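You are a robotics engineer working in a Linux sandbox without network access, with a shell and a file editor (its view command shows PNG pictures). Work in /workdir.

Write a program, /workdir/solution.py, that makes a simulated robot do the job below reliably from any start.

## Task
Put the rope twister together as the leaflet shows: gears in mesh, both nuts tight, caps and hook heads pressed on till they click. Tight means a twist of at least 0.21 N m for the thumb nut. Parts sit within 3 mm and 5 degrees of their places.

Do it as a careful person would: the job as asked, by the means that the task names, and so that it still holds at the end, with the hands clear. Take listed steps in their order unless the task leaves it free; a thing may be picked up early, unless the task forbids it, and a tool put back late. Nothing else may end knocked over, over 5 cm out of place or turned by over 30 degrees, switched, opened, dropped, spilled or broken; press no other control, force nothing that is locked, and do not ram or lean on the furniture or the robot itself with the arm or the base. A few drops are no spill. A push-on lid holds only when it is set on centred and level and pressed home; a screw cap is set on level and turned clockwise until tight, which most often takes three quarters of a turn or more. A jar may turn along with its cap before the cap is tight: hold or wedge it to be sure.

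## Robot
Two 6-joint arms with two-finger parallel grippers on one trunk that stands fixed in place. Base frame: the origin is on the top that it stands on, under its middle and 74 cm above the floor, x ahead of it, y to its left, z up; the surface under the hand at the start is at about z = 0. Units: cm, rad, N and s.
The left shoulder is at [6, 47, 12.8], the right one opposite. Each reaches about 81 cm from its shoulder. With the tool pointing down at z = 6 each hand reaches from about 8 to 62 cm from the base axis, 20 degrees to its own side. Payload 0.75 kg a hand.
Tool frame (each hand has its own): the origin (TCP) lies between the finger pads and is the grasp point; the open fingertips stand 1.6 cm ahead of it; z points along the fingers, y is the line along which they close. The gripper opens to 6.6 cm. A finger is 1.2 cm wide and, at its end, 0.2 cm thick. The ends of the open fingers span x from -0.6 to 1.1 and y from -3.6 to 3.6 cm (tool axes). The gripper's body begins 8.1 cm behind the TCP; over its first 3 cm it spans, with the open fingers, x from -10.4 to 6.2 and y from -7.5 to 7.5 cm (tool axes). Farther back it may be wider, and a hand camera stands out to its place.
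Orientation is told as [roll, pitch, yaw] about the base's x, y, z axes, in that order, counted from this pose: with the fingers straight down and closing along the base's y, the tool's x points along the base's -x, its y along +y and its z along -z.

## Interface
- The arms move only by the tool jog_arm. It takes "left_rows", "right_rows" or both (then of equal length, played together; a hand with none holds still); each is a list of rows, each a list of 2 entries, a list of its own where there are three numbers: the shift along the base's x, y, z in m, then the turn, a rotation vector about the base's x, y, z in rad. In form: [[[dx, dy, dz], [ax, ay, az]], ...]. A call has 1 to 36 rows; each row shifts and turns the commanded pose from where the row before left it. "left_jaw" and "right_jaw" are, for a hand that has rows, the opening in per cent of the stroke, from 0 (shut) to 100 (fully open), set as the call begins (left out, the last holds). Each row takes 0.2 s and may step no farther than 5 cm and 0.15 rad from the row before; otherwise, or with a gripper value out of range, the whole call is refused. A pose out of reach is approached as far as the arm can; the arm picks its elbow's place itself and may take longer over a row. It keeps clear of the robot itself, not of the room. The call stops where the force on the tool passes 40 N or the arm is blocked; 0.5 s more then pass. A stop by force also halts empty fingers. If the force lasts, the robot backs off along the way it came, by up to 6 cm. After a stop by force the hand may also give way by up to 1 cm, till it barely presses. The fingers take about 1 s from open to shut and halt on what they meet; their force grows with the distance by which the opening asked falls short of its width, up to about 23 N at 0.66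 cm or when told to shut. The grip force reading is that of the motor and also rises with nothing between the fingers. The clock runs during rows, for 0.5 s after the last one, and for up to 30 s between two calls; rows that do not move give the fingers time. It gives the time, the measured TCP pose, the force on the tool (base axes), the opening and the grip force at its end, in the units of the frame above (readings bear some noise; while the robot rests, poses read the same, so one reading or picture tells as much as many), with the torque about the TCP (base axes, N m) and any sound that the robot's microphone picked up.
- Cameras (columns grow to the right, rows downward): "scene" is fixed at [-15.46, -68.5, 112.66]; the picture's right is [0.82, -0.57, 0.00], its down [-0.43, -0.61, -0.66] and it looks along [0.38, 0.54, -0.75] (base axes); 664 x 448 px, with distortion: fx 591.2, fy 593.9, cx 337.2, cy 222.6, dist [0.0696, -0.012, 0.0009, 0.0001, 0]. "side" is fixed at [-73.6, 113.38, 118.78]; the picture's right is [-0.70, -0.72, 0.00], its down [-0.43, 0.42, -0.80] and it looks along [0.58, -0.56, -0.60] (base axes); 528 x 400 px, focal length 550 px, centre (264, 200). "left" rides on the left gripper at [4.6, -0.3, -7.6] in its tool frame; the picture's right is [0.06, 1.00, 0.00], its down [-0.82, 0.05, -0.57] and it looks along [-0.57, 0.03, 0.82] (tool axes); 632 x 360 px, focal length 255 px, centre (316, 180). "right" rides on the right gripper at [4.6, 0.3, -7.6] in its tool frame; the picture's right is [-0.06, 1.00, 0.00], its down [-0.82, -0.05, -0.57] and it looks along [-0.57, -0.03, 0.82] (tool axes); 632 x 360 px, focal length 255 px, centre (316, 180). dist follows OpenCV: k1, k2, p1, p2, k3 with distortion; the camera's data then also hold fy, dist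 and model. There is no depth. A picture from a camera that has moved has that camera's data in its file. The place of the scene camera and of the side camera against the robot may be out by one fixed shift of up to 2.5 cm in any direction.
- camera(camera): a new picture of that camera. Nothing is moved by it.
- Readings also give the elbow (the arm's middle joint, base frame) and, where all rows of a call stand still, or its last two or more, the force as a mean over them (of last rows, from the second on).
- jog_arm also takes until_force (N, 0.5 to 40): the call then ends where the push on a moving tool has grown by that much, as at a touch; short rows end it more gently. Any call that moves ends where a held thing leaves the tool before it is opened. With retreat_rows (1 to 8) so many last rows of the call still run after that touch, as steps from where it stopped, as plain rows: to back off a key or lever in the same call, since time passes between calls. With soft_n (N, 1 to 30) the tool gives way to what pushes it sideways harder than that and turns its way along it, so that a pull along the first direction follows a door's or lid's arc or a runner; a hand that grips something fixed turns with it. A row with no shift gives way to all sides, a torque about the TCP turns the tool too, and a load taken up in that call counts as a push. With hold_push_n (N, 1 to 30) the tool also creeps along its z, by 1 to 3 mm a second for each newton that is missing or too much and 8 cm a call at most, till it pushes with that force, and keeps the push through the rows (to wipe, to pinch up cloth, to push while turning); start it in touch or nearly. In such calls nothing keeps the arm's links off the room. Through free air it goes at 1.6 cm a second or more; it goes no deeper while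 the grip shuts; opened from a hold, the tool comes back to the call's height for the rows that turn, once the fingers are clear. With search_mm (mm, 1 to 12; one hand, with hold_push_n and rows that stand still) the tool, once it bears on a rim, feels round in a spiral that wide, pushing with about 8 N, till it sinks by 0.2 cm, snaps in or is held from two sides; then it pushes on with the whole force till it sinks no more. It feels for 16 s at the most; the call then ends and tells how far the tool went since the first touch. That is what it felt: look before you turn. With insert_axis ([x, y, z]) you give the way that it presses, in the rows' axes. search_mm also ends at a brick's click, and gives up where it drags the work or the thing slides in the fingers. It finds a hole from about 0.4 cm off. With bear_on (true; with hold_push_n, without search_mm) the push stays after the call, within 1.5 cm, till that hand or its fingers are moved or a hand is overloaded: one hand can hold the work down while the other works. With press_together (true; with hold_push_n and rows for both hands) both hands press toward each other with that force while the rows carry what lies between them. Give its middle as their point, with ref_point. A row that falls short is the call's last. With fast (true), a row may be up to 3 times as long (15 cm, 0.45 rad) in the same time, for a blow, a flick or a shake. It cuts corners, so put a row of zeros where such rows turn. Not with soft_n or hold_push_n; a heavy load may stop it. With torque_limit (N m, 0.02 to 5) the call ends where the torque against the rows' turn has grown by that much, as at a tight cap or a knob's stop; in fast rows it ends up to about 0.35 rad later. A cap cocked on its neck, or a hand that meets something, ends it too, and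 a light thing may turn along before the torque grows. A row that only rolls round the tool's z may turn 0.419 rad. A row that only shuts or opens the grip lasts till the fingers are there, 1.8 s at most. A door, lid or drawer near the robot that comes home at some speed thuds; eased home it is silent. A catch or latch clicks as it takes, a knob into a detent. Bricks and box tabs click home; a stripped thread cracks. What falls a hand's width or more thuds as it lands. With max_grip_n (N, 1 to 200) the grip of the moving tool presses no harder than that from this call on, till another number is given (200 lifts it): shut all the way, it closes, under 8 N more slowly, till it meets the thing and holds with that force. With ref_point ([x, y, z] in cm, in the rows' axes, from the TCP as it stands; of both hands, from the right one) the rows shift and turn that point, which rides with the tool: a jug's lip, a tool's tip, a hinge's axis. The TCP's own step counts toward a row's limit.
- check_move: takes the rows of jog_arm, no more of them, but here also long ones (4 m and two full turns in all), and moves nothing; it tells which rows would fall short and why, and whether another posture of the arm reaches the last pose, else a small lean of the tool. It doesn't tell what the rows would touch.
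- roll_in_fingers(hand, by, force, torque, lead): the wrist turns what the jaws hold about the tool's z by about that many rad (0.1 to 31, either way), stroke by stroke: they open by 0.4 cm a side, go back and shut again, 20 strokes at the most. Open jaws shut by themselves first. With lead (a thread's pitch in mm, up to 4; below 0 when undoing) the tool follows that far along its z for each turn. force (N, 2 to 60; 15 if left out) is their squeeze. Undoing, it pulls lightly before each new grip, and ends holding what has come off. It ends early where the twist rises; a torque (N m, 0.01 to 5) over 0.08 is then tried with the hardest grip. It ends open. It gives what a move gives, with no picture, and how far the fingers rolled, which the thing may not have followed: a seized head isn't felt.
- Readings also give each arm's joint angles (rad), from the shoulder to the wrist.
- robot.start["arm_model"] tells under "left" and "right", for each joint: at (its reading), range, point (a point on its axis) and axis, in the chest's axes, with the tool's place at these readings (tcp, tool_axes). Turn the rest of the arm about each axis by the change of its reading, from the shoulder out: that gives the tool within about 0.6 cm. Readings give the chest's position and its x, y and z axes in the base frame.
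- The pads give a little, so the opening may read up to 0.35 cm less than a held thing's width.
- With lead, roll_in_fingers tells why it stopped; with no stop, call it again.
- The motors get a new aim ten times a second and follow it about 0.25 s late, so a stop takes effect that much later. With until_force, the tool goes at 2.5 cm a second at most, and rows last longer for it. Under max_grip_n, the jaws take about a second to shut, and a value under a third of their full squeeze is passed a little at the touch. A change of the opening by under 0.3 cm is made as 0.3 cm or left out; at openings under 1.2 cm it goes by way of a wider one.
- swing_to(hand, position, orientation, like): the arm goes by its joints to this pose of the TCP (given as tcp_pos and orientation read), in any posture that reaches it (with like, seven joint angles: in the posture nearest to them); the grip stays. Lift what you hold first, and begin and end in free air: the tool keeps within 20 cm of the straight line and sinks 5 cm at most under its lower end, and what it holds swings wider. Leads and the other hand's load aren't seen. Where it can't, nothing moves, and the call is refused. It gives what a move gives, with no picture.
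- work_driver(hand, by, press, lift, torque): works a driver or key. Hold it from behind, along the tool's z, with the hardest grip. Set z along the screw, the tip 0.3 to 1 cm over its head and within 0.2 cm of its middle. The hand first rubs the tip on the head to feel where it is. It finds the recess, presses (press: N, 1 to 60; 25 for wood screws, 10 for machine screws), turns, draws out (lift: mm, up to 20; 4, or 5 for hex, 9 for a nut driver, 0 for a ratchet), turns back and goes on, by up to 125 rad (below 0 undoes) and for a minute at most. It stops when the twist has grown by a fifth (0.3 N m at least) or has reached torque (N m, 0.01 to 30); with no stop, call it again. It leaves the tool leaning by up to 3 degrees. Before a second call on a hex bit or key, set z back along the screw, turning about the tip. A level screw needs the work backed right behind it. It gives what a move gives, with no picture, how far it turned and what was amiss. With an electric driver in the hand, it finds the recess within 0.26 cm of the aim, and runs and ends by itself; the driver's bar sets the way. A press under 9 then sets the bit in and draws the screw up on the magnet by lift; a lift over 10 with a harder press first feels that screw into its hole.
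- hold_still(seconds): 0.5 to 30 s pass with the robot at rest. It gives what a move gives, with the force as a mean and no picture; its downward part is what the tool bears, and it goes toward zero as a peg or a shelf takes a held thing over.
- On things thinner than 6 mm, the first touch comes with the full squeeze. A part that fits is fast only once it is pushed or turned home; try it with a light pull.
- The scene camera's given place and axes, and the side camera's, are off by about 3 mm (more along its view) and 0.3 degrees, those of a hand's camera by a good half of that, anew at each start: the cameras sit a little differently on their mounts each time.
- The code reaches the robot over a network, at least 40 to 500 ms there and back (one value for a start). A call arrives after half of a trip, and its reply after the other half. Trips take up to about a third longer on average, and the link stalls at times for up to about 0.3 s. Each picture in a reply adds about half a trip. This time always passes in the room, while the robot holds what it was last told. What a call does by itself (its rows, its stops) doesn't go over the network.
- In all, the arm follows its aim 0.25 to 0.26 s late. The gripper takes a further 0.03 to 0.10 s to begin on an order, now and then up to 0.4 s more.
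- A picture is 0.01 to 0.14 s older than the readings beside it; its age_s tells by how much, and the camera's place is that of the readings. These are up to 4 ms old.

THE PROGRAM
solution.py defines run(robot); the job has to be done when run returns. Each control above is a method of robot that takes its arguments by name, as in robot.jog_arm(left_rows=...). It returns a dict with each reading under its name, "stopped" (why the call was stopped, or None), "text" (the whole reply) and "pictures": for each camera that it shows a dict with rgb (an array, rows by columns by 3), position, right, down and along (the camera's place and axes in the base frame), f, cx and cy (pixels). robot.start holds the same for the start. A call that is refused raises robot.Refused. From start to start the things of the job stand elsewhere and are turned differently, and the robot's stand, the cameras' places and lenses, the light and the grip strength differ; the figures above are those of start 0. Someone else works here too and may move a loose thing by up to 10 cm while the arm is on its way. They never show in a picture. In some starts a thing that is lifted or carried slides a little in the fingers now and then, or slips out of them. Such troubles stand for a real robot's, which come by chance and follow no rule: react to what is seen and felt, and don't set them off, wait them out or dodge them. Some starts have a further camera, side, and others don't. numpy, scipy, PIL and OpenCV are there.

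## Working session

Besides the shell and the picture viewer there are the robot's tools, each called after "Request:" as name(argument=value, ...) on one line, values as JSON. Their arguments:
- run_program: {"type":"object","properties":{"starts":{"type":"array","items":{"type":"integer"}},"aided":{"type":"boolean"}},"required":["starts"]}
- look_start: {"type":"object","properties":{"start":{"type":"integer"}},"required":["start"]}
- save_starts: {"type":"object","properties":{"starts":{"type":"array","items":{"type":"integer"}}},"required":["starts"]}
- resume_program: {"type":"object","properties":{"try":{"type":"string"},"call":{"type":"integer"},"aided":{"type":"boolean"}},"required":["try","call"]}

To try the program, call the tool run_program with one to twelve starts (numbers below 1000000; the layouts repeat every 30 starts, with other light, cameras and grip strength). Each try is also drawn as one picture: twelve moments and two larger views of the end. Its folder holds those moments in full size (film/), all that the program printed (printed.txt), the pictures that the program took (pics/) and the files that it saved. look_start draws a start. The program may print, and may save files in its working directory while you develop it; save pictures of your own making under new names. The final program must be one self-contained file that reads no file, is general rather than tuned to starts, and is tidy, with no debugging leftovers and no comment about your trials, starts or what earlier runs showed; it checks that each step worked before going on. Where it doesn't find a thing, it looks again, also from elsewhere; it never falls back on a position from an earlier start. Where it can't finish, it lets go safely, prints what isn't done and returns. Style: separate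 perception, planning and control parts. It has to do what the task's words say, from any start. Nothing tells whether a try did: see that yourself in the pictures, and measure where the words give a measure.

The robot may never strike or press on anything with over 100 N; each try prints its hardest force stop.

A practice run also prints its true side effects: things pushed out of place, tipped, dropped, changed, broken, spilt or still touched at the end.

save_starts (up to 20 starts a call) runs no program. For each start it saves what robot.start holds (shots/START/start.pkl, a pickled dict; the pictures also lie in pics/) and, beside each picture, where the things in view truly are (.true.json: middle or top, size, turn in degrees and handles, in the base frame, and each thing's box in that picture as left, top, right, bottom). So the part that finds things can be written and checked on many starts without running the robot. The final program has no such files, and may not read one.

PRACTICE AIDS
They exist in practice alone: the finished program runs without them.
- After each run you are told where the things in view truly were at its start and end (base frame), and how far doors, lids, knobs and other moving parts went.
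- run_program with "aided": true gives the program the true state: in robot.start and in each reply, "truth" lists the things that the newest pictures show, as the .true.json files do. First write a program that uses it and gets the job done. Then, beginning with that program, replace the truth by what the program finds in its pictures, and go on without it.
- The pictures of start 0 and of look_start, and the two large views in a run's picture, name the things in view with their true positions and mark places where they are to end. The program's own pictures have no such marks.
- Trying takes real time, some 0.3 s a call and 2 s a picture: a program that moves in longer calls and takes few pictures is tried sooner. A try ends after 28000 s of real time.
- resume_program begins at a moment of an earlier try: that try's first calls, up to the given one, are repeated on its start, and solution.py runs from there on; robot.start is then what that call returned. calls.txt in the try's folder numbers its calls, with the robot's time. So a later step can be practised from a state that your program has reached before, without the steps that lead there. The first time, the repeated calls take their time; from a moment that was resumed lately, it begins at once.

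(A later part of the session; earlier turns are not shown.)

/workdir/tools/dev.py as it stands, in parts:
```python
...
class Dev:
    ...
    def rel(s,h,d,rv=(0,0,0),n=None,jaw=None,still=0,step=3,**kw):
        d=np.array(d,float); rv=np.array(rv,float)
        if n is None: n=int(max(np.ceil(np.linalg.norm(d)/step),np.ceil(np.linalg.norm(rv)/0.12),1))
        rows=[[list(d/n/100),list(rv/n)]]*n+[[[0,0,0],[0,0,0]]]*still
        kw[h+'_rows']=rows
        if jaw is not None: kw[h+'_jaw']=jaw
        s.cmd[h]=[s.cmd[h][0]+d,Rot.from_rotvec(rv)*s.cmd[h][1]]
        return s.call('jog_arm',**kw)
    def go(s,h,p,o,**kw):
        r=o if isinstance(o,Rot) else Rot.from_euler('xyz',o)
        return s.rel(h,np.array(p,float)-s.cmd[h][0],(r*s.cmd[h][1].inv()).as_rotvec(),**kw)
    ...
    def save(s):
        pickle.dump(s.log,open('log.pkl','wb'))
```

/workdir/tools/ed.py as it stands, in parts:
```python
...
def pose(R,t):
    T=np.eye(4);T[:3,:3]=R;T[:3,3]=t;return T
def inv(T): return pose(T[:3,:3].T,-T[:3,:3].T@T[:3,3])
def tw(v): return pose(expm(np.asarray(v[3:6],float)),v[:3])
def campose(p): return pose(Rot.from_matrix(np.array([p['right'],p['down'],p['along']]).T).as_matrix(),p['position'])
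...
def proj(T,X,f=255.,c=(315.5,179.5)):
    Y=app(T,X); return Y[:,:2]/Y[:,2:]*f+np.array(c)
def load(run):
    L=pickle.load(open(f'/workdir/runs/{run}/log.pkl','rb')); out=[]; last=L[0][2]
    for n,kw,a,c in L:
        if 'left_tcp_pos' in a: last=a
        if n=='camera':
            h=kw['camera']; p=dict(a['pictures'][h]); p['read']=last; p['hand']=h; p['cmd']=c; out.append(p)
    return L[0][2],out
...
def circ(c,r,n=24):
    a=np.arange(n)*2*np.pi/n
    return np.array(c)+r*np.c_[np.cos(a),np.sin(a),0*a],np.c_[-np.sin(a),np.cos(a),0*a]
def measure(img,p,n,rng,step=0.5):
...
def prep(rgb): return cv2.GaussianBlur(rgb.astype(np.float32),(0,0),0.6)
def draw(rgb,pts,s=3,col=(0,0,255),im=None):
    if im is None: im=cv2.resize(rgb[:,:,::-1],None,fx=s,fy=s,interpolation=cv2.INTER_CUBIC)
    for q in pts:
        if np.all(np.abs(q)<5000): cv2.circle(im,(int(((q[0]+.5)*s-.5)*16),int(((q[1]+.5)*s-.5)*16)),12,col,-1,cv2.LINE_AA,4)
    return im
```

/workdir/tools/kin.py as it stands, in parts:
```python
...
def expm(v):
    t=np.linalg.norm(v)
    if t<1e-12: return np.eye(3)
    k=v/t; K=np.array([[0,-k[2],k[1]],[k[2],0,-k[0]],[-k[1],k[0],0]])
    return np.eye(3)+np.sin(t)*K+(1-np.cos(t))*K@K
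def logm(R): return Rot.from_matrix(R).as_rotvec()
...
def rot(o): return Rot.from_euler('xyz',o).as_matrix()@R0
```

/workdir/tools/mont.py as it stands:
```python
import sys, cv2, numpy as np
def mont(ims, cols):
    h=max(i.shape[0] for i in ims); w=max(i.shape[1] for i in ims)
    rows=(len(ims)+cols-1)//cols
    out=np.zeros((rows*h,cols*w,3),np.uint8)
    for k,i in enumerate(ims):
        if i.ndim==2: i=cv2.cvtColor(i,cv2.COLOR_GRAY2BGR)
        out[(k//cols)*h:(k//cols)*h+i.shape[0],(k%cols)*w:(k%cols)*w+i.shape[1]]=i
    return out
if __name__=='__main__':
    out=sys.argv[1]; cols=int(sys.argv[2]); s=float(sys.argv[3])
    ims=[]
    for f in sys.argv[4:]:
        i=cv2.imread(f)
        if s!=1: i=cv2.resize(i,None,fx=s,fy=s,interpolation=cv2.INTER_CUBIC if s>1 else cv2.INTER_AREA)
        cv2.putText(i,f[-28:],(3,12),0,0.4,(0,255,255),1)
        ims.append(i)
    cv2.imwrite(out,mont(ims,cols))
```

View /workdir/tmp/m.png

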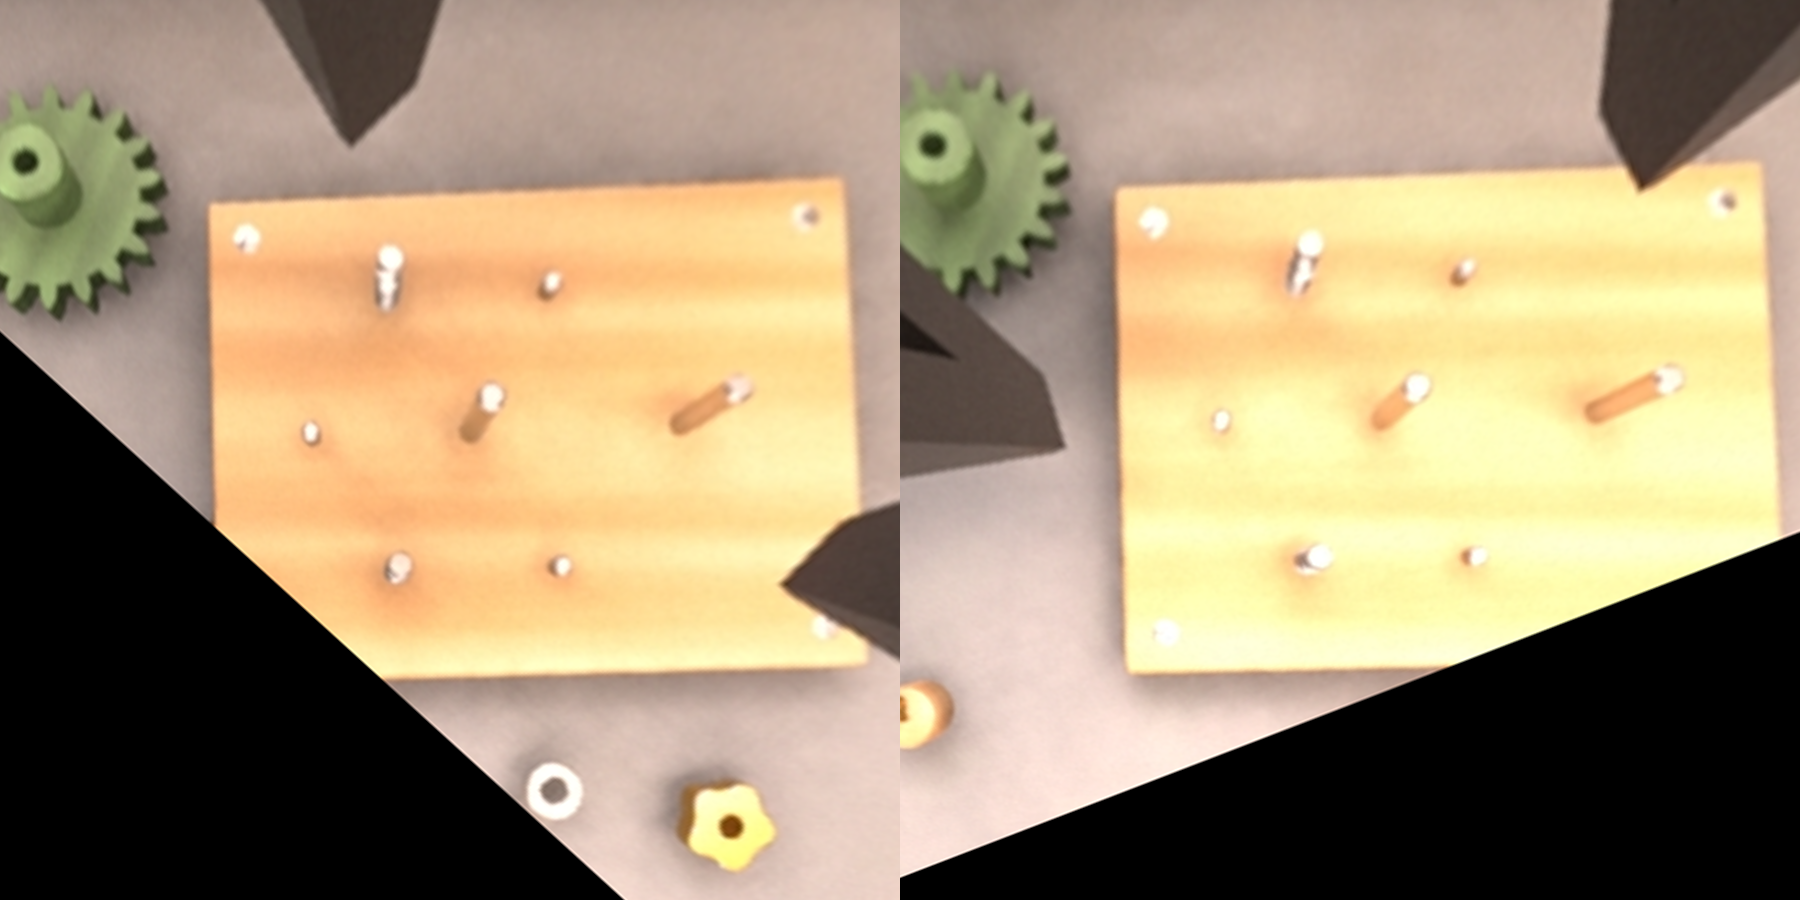

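```bash
cd /workdir; cat > tools/ba_plate.py <<'EOF'
import sys; sys.path.insert(0,'/workdir/tools')
from ed import *
from mont import mont
from scipy.optimize import least_squares
np.set_printoptions(precision=3,suppress=True,linewidth=200)
st,P=load('005_start0'); P=P[:19]
names='u0 u1 v0 v1 H crank Rp Rs hA hP hS rA rP rS sc rsc f cx cy'.split()
g=np.array([-8.6,12.6,-8,8,1.6,6.85,5.25,5.25,4.2,0.9,3.8,0.4,0.3,0.4,1.2,0.45,255,315.5,179.5])
def model(g,cam,pins=True):
    u0,u1,v0,v1,H,cr,Rp,Rs,hA,hP,hS,rA,rP,rS,sc,rsc=g[:16]
    X=[];D=[];K=[]
    def add(e,k): X.append(e[0]);D.append(e[1]);K.append(np.full(len(e[0]),k))
    def ln(a,b,n):
        a=np.array(a,float);b=np.array(b,float);t=((np.arange(n)+.5)/n)[:,None]; return a+t*(b-a),np.tile((b-a)/np.linalg.norm(b-a),(n,1))
    C=[(u0,v0),(u1,v0),(u1,v1),(u0,v1)]; vis=[cam[1]<-8.2,cam[0]>12.8,cam[1]>8.2,cam[0]<-8.8]
    for i in range(4):
        add(ln([*C[i],0],[*C[(i+1)%4],0],40),0)
        if vis[i]: add(ln([*C[i],-H],[*C[(i+1)%4],-H],20),1)
    if pins:
        L=[((0,0),rA,hA),((cr,0),rA,hA)]+[((Rp*np.cos(a),Rp*np.sin(a)),rP,hP) for a in np.radians([60,180,300])]+[((Rs*np.cos(a),Rs*np.sin(a)),rS,hS) for a in np.radians([120,240])]
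        for j,(c,r,h) in enumerate(L):
            add(circ([*c,h],r,12),2+j)
            w=cam[:2]-np.array(c); a=np.arctan2(w[1],w[0]); b=np.arccos(min(r/np.linalg.norm(w),1))
            for s in (-1,1):
                e=np.array(c)+r*np.array([np.cos(a+s*b),np.sin(a+s*b)]); add(ln([*e,0],[*e,h],3 if j in (2,3,4) else 8),10+j)
            aa=a+np.linspace(-1,1,5); add((np.c_[c[0]+r*np.cos(aa),c[1]+r*np.sin(aa),0*aa],np.c_[-np.sin(aa),np.cos(aa),0*aa]),20+j)
        for c in C: add(circ([c[0]-np.sign(c[0])*sc,c[1]-np.sign(c[1])*sc,0],rsc,10),30)
    return np.vstack(X),np.vstack(D),np.concatenate(K)
W=pose(expm(np.array([0,0,-np.pi/2+0.02])),[33.6,14.4,1.6])
T=[inv(campose(p))@W for p in P]; I=[prep(p['rgb']) for p in P]
dark=[cv2.dilate((cv2.GaussianBlur(p['rgb'].max(2),(0,0),2)<115).astype(np.uint8),np.ones((9,9)))>0 for p in P]
def pj(T,X,g): return proj(T,X,g[16],g[17:19])
def obs(i,rng,pins):
    cam=inv(T[i])[:3,3]; X,D,K=model(g,cam,pins); p=pj(T[i],X,g); t=pj(T[i],X+1e-3*D,g)-p; t/=np.linalg.norm(t,axis=1)[:,None]; n=np.c_[t[:,1],-t[:,0]]
    ok=(p[:,0]>3)&(p[:,0]<628)&(p[:,1]>3)&(p[:,1]<356); q=np.clip(p.round().astype(int),0,[631,359]); ok&=~dark[i][q[:,1],q[:,0]]
    if rng>3: ok&=K!=1
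    d,s=measure(I[i],p,n,rng); ok&=s>5
    return cam,ok,p+d[:,None]*n,n,K
for rng,pins in ((14,0),(10,0),(6,0),(3,0)):
    for i in range(len(P)):
        cam,ok,q,n,K=obs(i,rng,pins); X=model(g,cam,pins)[0]; T0=inv(campose(P[i]))@W
        f=lambda v: np.r_[((pj(tw(v)@T[i],X[ok],g)-q[ok])*n[ok]).sum(1),(tw(v)@T[i]@inv(T0))[:3,3]*0.7]
        T[i]=tw(least_squares(f,np.zeros(6),loss='cauchy',f_scale=rng/4).x)@T[i]
from scipy.sparse import lil_matrix
for rng,free in ((3.5,range(16)),(2.5,range(16)),(2,range(16)),(1.5,range(16)),(1.5,range(19)),(1.5,range(19))):
    O=[obs(i,rng,1) for i in range(len(P))]; free=[k for k in free if k!=5]; nf=len(free)
    def f(x):
        gg=g.copy(); gg[free]=x[:nf]
        return np.concatenate([((pj(tw(x[nf+6*i:nf+6*i+6])@T[i],model(gg,c)[0][ok],gg)-q[ok])*n[ok]).sum(1) for i,(c,ok,q,n,K) in enumerate(O)])
    S=lil_matrix((sum(o[1].sum() for o in O),nf+6*len(P))); r=0
    for i,o in enumerate(O): m=o[1].sum(); S[r:r+m,:nf]=1; S[r:r+m,nf+6*i:nf+6*i+6]=1; r+=m
    x=np.r_[g[free],np.zeros(6*len(P))]
    from scipy.optimize._numdiff import approx_derivative,group_columns
    gr=group_columns(S)
    for it in range(6):
        r=f(x); Jm=approx_derivative(f,x,method='2-point',sparsity=(S,gr)).toarray(); w=1/(1+(r/0.4)**2)
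        x-=np.linalg.solve(Jm.T@(Jm*w[:,None])+1e-6*np.eye(len(x)),Jm.T@(w*r))
    g[free]=x[:nf]; T=[tw(x[nf+6*i:nf+6*i+6])@T[i] for i in range(len(P))]
    print(np.median(np.abs(r)),' '.join(f'{a}={b:.3f}' for a,b in zip(names,g)))
pickle.dump((g,T),open('/workdir/tmp/ba.pkl','wb'))
ims=[draw(P[i]['rgb'],pj(T[i],model(g,inv(T[i])[:3,3])[0],g),3)[:620,450:1450] for i in (10,13,17,4)]
cv2.imwrite('/workdir/tmp/m.png',mont(ims,2))
for i in range(len(P)):
    E=inv(campose(P[i]))@W@inv(T[i]); Ew=W@inv(T[i])@inv(campose(P[i])); print(i,campose(P[i])[:3,3],(W@inv(T[i]))[:3,3]-P[i]['position'],np.degrees(logm(Ew[:3,:3])))
EOF
time python3 tools/ba_plate.py
```

```text
0.25789883669202485 u0=-8.524 u1=12.532 v0=-8.031 v1=8.019 H=1.600 crank=6.850 Rp=5.260 Rs=5.248 hA=4.295 hP=0.938 hS=3.327 rA=0.366 rP=0.243 rS=0.335 sc=1.260 rsc=0.416 f=255.000 cx=315.500 cy=179.500
0.23699345797642676 u0=-8.542 u1=12.545 v0=-8.048 v1=8.044 H=1.654 crank=6.850 Rp=5.266 Rs=5.241 hA=4.391 hP=1.010 hS=3.314 rA=0.369 rP=0.230 rS=0.320 sc=1.270 rsc=0.424 f=255.000 cx=315.500 cy=179.500
0.22488480058540822 u0=-8.543 u1=12.550 v0=-8.049 v1=8.049 H=1.643 crank=6.850 Rp=5.264 Rs=5.237 hA=4.410 hP=1.048 hS=3.325 rA=0.370 rP=0.225 rS=0.317 sc=1.272 rsc=0.428 f=255.000 cx=315.500 cy=179.500
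0.2185297446976665 u0=-8.542 u1=12.551 v0=-8.047 v1=8.050 H=1.642 crank=6.850 Rp=5.259 Rs=5.233 hA=4.407 hP=1.079 hS=3.333 rA=0.372 rP=0.219 rS=0.317 sc=1.273 rsc=0.431 f=255.000 cx=315.500 cy=179.500
0.2095120645613071 u0=-8.547 u1=12.566 v0=-8.049 v1=8.053 H=1.645 crank=6.850 Rp=5.253 Rs=5.221 hA=4.415 hP=1.103 hS=3.347 rA=0.373 rP=0.215 rS=0.316 sc=1.275 rsc=0.431 f=252.490 cx=315.044 cy=178.982
0.20082618660430504 u0=-8.545 u1=12.566 v0=-8.048 v1=8.051 H=1.640 crank=6.850 Rp=5.249 Rs=5.215 hA=4.415 hP=1.114 hS=3.348 rA=0.373 rP=0.212 rS=0.316 sc=1.274 rsc=0.431 f=252.204 cx=315.037 cy=178.938
0 [25.36 13.98 31.08] [-0.767 -0.517 -0.556] [ 1.161 -1.885 -0.639]
1 [27.94 18.86 30.16] [-0.592 -0.771 -0.383] [ 1.556 -1.482 -0.547]
2 [32.67 21.57 30.81] [-0.76  -0.995 -0.234] [ 1.972 -1.654 -0.545]
3 [32.82 12.77 31.94] [-0.487 -1.054 -0.206] [ 1.549 -1.109 -0.15 ]
4 [19.62 10.95 27.57] [-0.56  -0.818 -0.321] [ 1.091 -1.696 -0.864]
5 [27.6   8.45 29.67] [-0.751 -0.473 -0.58 ] [ 0.955 -1.863 -0.526]
6 [32.42  6.42 30.97] [-0.829 -0.593 -0.469] [ 1.2   -1.963 -0.199]
7 [29.1  21.04 30.1 ] [-0.996 -0.609 -0.693] [ 1.744 -1.701 -0.391]
8 [14.75 13.92 26.35] [-0.768 -0.662 -0.516] [ 1.073 -2.414 -1.241]
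9 [27.63 14.02 21.36] [-0.855 -0.37  -0.504] [ 1.265 -1.832 -1.066]
10 [29.13 17.66 21.43] [-0.699 -0.523 -0.394] [ 1.527 -1.679 -1.008]
11 [32.56 19.2  21.42] [-0.635 -0.704 -0.246] [ 1.72  -1.61  -1.152]
12 [32.75 13.37 21.97] [-0.588 -0.779 -0.21 ] [ 1.516 -1.417 -0.844]
13 [24.03 12.17 18.57] [-0.532 -0.609 -0.213] [ 1.301 -1.359 -1.404]
14 [29.26 10.46 20.09] [-0.987 -0.392 -0.564] [ 1.181 -1.906 -1.085]
15 [32.59  8.97 20.41] [-1.063 -0.482 -0.435] [ 1.181 -1.992 -1.006]
16 [30.18 18.68 20.44] [-1.145 -0.358 -0.65 ] [ 1.691 -1.755 -0.889]
17 [20.7  13.71 17.89] [-0.802 -0.435 -0.397] [ 1.254 -1.915 -1.754]
18 [27.48 13.94 21.48] [-0.807 -0.394 -0.544] [ 1.287 -1.779 -0.991]
real	0m33.977s
user	0m36.735s
sys	0m0.436s
```

View /workdir/tmp/m.png

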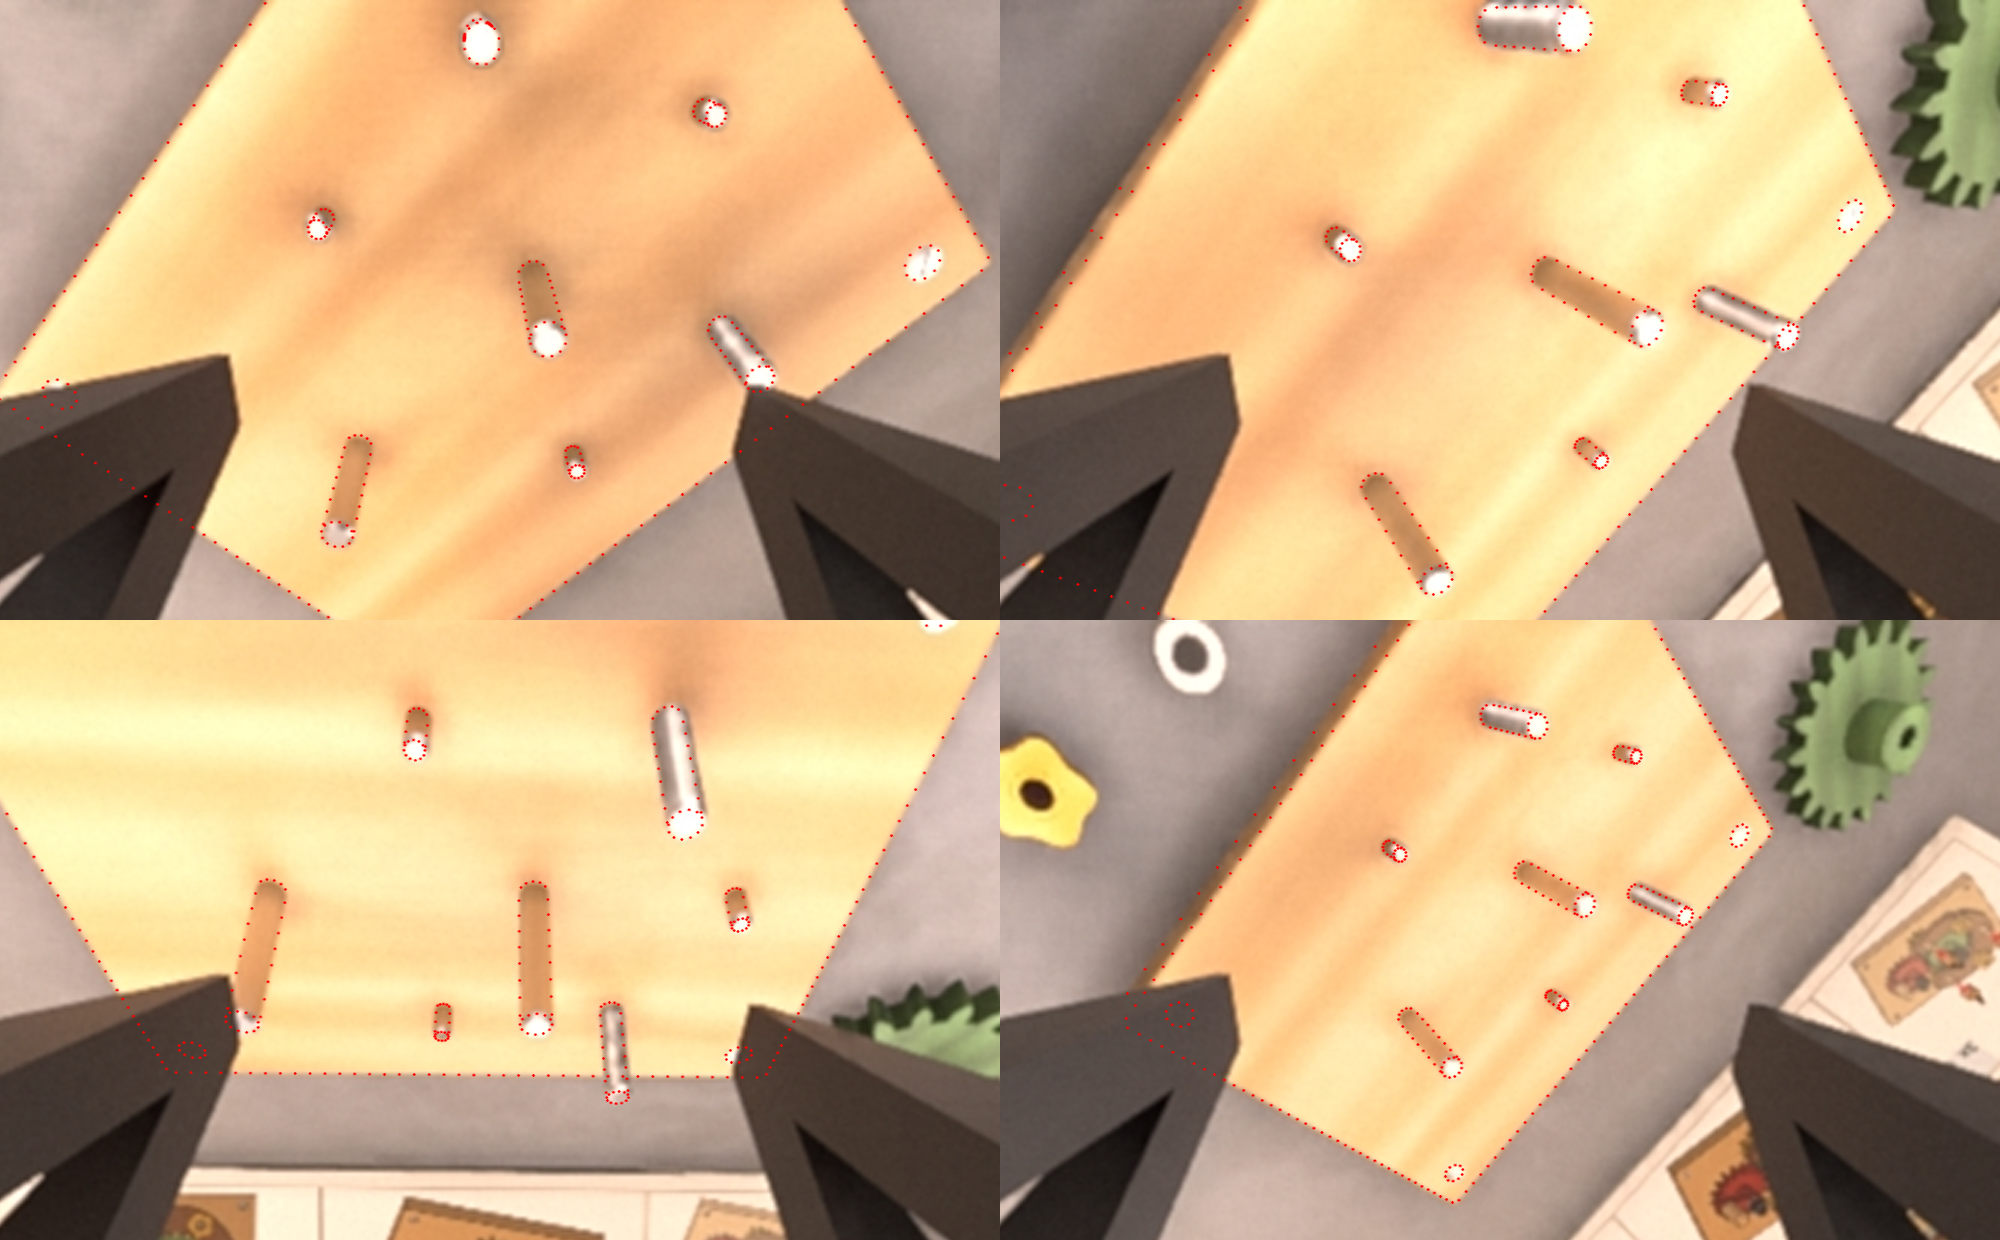

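```bash
cd /workdir
cat > solution.py <<'EOF'
import sys; sys.path.insert(0,'/workdir/tools')
from dev import *
from kin import rot
def run(robot):
    d=Dev(robot); h='left'
    rng=np.random.default_rng(int(abs(robot.start['left_tcp_pos'][0])*100))
    d.go('right',[30,-35,25],[0,0,0])
    def look(h,tgt,dist,o,row=0.25,**kw):
        R=rot(o); ray=np.array([-np.sin(row),0,np.cos(row)])
        cam=np.array([4.6,0,-7.6])
        p=np.array(tgt)-R@(cam+ray*dist)
        d.go(h,p,o,still=1,**kw); d.cam(h)
    c=np.array([33,14,2])
    for dist in (34,23):
        for o in ([0,0,0],[0,0,-0.8],[0,0,-1.57],[0,0.3,-1.57],[0.4,0,-0.8],[0,0,0.7],[0,0,1.5],[-0.3,0.2,0.3],[0,-0.4,0]):
            look(h,c,dist,o,0.35)
    for p,y in (([15,15,14],0),([15,30,14],-0.7),([30,40,14],-1.5),([42,35,14],-1.8),([22,0,14],0.8),([36,-2,14],1.4),([25,15,12],0),([31,17,10],0)):
        d.go(h,p,[0,0,y],still=1); d.cam(h)
    for k in range(10):
        v=rng.normal(size=3)*[.7,.7,.4]
        d.rel(h,v,rng.normal(size=3)*0.02,still=1); d.cam(h)
        d.rel(h,-v,still=1); d.cam(h)
    for j in (70,45,25,10,100):
        d.rel(h,[0,0,0],n=5,jaw=j); d.cam(h)
    d.go(h,[30,40,25],[0,0,0])
    h='right'
    for p,o in (([25,-10,22],[0,0,1.2]),([33,-5,20],[0,0,1.57]),([18,-2,16],[0,0,0.8]),([42,-8,14],[0,0,1.9]),([30,-3,12],[0,0,1.5]),([30,3,18],[0.3,-0.1,0]),([30,3,18],[0,-0.4,1.2]),([28,2,12],[0,-0.5,1.2]),([20,5,20],[0,-0.2,0.5]),([20,-20,14],[0,0,1.2]),([45,-20,14],[0,0,1.9]),([30,-4,14],[0,0,1.5])):
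        d.go(h,p,o,still=1); d.cam(h)
    for j in (70,45,25,10,100):
        d.rel(h,[0,0,0],n=5,jaw=j); d.cam(h)
    d.cam('scene')
    d.save()
EOF
```

```text
(no output)
```

Request:
run_program(starts=[1,4,9])

```text
start 1: the program ran to its end; ended at 163 s after 139 calls; force stops 0; side effects: none; picture: runs/006_start1/film.png
truly, at the start (base frame, cm): centre gear middle [9.1, 31.9, 1.7], turned 10.0 degrees; crank gear middle [19.0, 0.1, 3.2], turned -120.0 degrees; horseshoe plate middle [42.1, 45.4, 0.5], turned -106.0 degrees; small gear middle [43.9, 0.2, 2.0], turned 75.0 degrees; small gear middle [31.5, -12.1, 2.0], turned -67.0 degrees; small gear middle [33.8, 3.3, 2.0], turned -42.0 degrees; plate spacer middle [22.2, 21.2, 0.7], turned -10.0 degrees; plate spacer middle [18.9, 34.9, 0.7], turned 23.0 degrees; hook head middle [48.4, 9.5, 2.1], turned -65.0 degrees; hook head middle [46.6, 30.5, 2.1], turned 14.0 degrees; hook head middle [14.8, 20.0, 2.1], turned 106.0 degrees; thumb nut middle [17.1, 13.3, 0.9], turned -42.0 degrees; axle cap middle [22.1, 15.3, 0.8], turned 1.0 degrees; thumb nut middle [29.3, -4.6, 0.9], turned -51.0 degrees; axle cap middle [45.5, 25.4, 0.8], turned 40.0 degrees; dowel blank middle [47.0, -47.7, 2.8], turned -90.0 degrees
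truly, at the end (base frame, cm): centre gear middle [9.1, 31.9, 1.7], turned 10.0 degrees; crank gear middle [19.0, 0.1, 3.2], turned -120.0 degrees; horseshoe plate middle [42.1, 45.4, 0.5], turned -106.0 degrees; small gear middle [43.9, 0.2, 2.0], turned 75.0 degrees; small gear middle [31.5, -12.1, 2.0], turned -67.0 degrees; small gear middle [33.8, 3.3, 2.0], turned -42.0 degrees; plate spacer middle [22.2, 21.2, 0.7], turned -10.0 degrees; plate spacer middle [18.9, 34.9, 0.7], turned 23.0 degrees; hook head middle [48.4, 9.5, 2.1], turned -65.0 degrees; hook head middle [46.6, 30.5, 2.1], turned 14.0 degrees; hook head middle [14.8, 20.0, 2.1], turned 106.0 degrees; thumb nut middle [17.1, 13.3, 0.9], turned -42.0 degrees; axle cap middle [22.1, 15.3, 0.8], turned 1.0 degrees; thumb nut middle [29.3, -4.6, 0.9], turned -51.0 degrees; axle cap middle [45.5, 25.4, 0.8], turned 40.0 degrees; guide bridge middle [31.5, -25.8, 1.1], turned -90.0 degrees

start 4: the program ran to its end; ended at 166 s after 139 calls; force stops 0; side effects: none; picture: runs/006_start4/film.png
truly, at the start (base frame, cm): centre gear middle [21.7, 34.4, 1.7], turned 113.0 degrees; crank gear middle [19.7, 18.6, 3.2], turned 27.0 degrees; horseshoe plate middle [38.2, 34.5, 0.5], turned 79.0 degrees; small gear middle [30.1, -21.2, 2.0], turned 66.0 degrees; small gear middle [54.5, -21.0, 2.0], turned -41.0 degrees; small gear middle [38.8, -5.1, 2.0], turned 105.0 degrees; plate spacer middle [22.4, 10.8, 0.7], turned 74.0 degrees; plate spacer middle [46.5, 21.4, 0.7], turned 109.0 degrees; hook head middle [34.3, 46.9, 2.1], turned 124.0 degrees; hook head middle [25.5, 44.3, 2.1], turned 122.0 degrees; hook head middle [46.9, -6.3, 2.1], turned 17.0 degrees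; thumb nut middle [29.1, -8.1, 0.9], turned -53.0 degrees; axle cap middle [47.3, 2.1, 0.8], turned 30.0 degrees; thumb nut middle [20.8, 2.3, 0.9], turned 124.0 degrees; axle cap middle [25.6, -3.5, 0.8], turned 97.0 degrees; dowel blank middle [47.0, -52.7, 2.8], turned -90.0 degrees
truly, at the end (base frame, cm): centre gear middle [21.7, 34.4, 1.7], turned 113.0 degrees; crank gear middle [19.7, 18.6, 3.2], turned 27.0 degrees; horseshoe plate middle [38.2, 34.5, 0.5], turned 79.0 degrees; small gear middle [30.1, -21.2, 2.0], turned 66.0 degrees; small gear middle [54.5, -21.0, 2.0], turned -41.0 degrees; small gear middle [38.8, -5.1, 2.0], turned 105.0 degrees; plate spacer middle [22.4, 10.8, 0.7], turned 74.0 degrees; plate spacer middle [46.5, 21.4, 0.7], turned 109.0 degrees; hook head middle [34.3, 46.9, 2.1], turned 124.0 degrees; hook head middle [25.5, 44.3, 2.1], turned 122.0 degrees; hook head middle [46.9, -6.3, 2.1], turned 17.0 degrees; thumb nut middle [29.1, -8.1, 0.9], turned -53.0 degrees; axle cap middle [47.3, 2.1, 0.8], turned 30.0 degrees; thumb nut middle [20.8, 2.3, 0.9], turned 124.0 degrees; axle cap middle [25.6, -3.5, 0.8], turned 97.0 degrees; guide bridge middle [31.5, -30.8, 1.1], turned -90.0 degrees

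start 9: the program ran to its end; ended at 172 s after 139 calls; force stops 0; side effects: none; picture: runs/006_start9/film.png
truly, at the start (base frame, cm): centre gear middle [14.6, 24.8, 1.7], turned 32.0 degrees; crank gear middle [40.0, -9.6, 3.2], turned -142.0 degrees; horseshoe plate middle [22.5, 43.2, 0.5], turned 98.0 degrees; small gear middle [37.5, -20.7, 2.0], turned 108.0 degrees; small gear middle [28.7, -4.0, 2.0], turned 69.0 degrees; small gear middle [30.5, -19.2, 2.0], turned 3.0 degrees; plate spacer middle [25.9, 33.6, 0.7], turned 105.0 degrees; plate spacer middle [47.1, 13.0, 0.7], turned -71.0 degrees; hook head middle [35.0, 32.9, 2.1], turned 174.0 degrees; hook head middle [43.2, 42.8, 2.1], turned -118.0 degrees; hook head middle [48.2, -10.7, 2.1], turned 11.0 degrees; thumb nut middle [16.1, 13.3, 0.9], turned 52.0 degrees; axle cap middle [46.5, 1.6, 0.8], turned 137.0 degrees; thumb nut middle [24.0, 16.3, 0.9], turned 154.0 degrees; axle cap middle [22.9, 2.8, 0.8], turned 72.0 degrees; dowel blank middle [47.0, -52.7, 2.8], turned -90.0 degrees
truly, at the end (base frame, cm): centre gear middle [14.6, 24.8, 1.7], turned 32.0 degrees; crank gear middle [40.0, -9.6, 3.2], turned -142.0 degrees; horseshoe plate middle [22.5, 43.2, 0.5], turned 98.0 degrees; small gear middle [37.5, -20.7, 2.0], turned 108.0 degrees; small gear middle [28.7, -4.0, 2.0], turned 69.0 degrees; small gear middle [30.5, -19.2, 2.0], turned 3.0 degrees; plate spacer middle [25.9, 33.6, 0.7], turned 105.0 degrees; plate spacer middle [47.1, 13.0, 0.7], turned -71.0 degrees; hook head middle [35.0, 32.9, 2.1], turned 174.0 degrees; hook head middle [43.2, 42.8, 2.1], turned -118.0 degrees; hook head middle [48.2, -10.7, 2.1], turned 11.0 degrees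; thumb nut middle [16.1, 13.3, 0.9], turned 52.0 degrees; axle cap middle [46.5, 1.6, 0.8], turned 137.0 degrees; thumb nut middle [24.0, 16.3, 0.9], turned 154.0 degrees; axle cap middle [22.9, 2.8, 0.8], turned 72.0 degrees; guide bridge middle [31.5, -30.8, 1.1], turned -90.0 degrees
```

```bash
cd /workdir; ls runs; python3 - <<'EOF'
import sys; sys.path.insert(0,'tools')
from ed import *
np.set_printoptions(precision=4,suppress=True,linewidth=200)
import glob
for h in ('left','right'):
  for run in ['005_start0']+[g.split('/')[-1] for g in sorted(glob.glob('runs/00[678]*'))]:
    st,P=load(run); M=[]
    for p in P:
        if p['hand']!=h: continue
        a=p['read']; T=inv(pose(rot(a[h+'_orientation']),a[h+'_tcp_pos']))@campose(p); M.append(np.r_[T[:3,3],logm(T[:3,:3])])
    print(h,run,np.mean(M,0),np.std(M,0))
EOF
```

```text
003_start0
004_start0
005_start0
006_start1
006_start4
006_start9
left 005_start0 [ 4.651  -0.2308 -7.5957 -0.4893 -0.4621  1.4612] [0.033  0.0272 0.0206 0.0009 0.001  0.0008]
left 006_start1 [ 4.66   -0.3168 -7.5948 -0.4901 -0.4629  1.4588] [0.0348 0.0266 0.0213 0.0013 0.001  0.001 ]
left 006_start4 [ 4.668  -0.2205 -7.5853 -0.4907 -0.4623  1.4601] [0.0382 0.0265 0.0251 0.0012 0.0012 0.0007]
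left 006_start9 [ 4.6528 -0.3317 -7.5966 -0.4905 -0.4605  1.4586] [0.0445 0.032  0.0193 0.0011 0.001  0.001 ]
right 005_start0 [ 4.64    0.2885 -7.6142 -0.468  -0.4977  1.5764] [0.0177 0.0135 0.0154 0.001  0.0007 0.0009]
right 006_start1 [ 4.6549  0.2748 -7.6245 -0.4677 -0.498   1.5736] [0.0197 0.0124 0.0089 0.0013 0.0009 0.0009]
right 006_start4 [ 4.6324  0.2891 -7.6281 -0.4686 -0.4993  1.5745] [0.0164 0.0143 0.0115 0.0011 0.0008 0.001 ]
right 006_start9 [ 4.6562  0.2693 -7.6173 -0.4705 -0.4976  1.573 ] [0.0295 0.0233 0.0136 0.001  0.0008 0.0012]
```

```bash
cd /workdir
python3 - <<'EOF'
import sys; sys.path.insert(0,'tools')
from ed import *
from mont import mont
st,P=load('006_start9')
ims=[]
for i in (46,47,49,50):
    p=P[i]; print(p['read']['left_opening'])
    im=(255*(p['rgb'][:,:,::-1]/255.)**0.55).astype(np.uint8)
    im=cv2.resize(im[100:360,20:340],None,fx=3,fy=3,interpolation=cv2.INTER_CUBIC)
    for x in range(40,340,40): cv2.putText(im,str(x),((x-20)*3,12),0,0.4,(0,0,255),1); im[14:22,(x-20)*3]=(0,0,255)
    for y in range(120,360,40): cv2.putText(im,str(y),(12,(y-100)*3),0,0.4,(0,0,255),1); im[(y-100)*3,0:8]=(0,0,255)
    ims.append(im)
cv2.imwrite('tmp/m.png',mont(ims,2))
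EOF
```

```text
4.61
2.99
0.59
6.6
```

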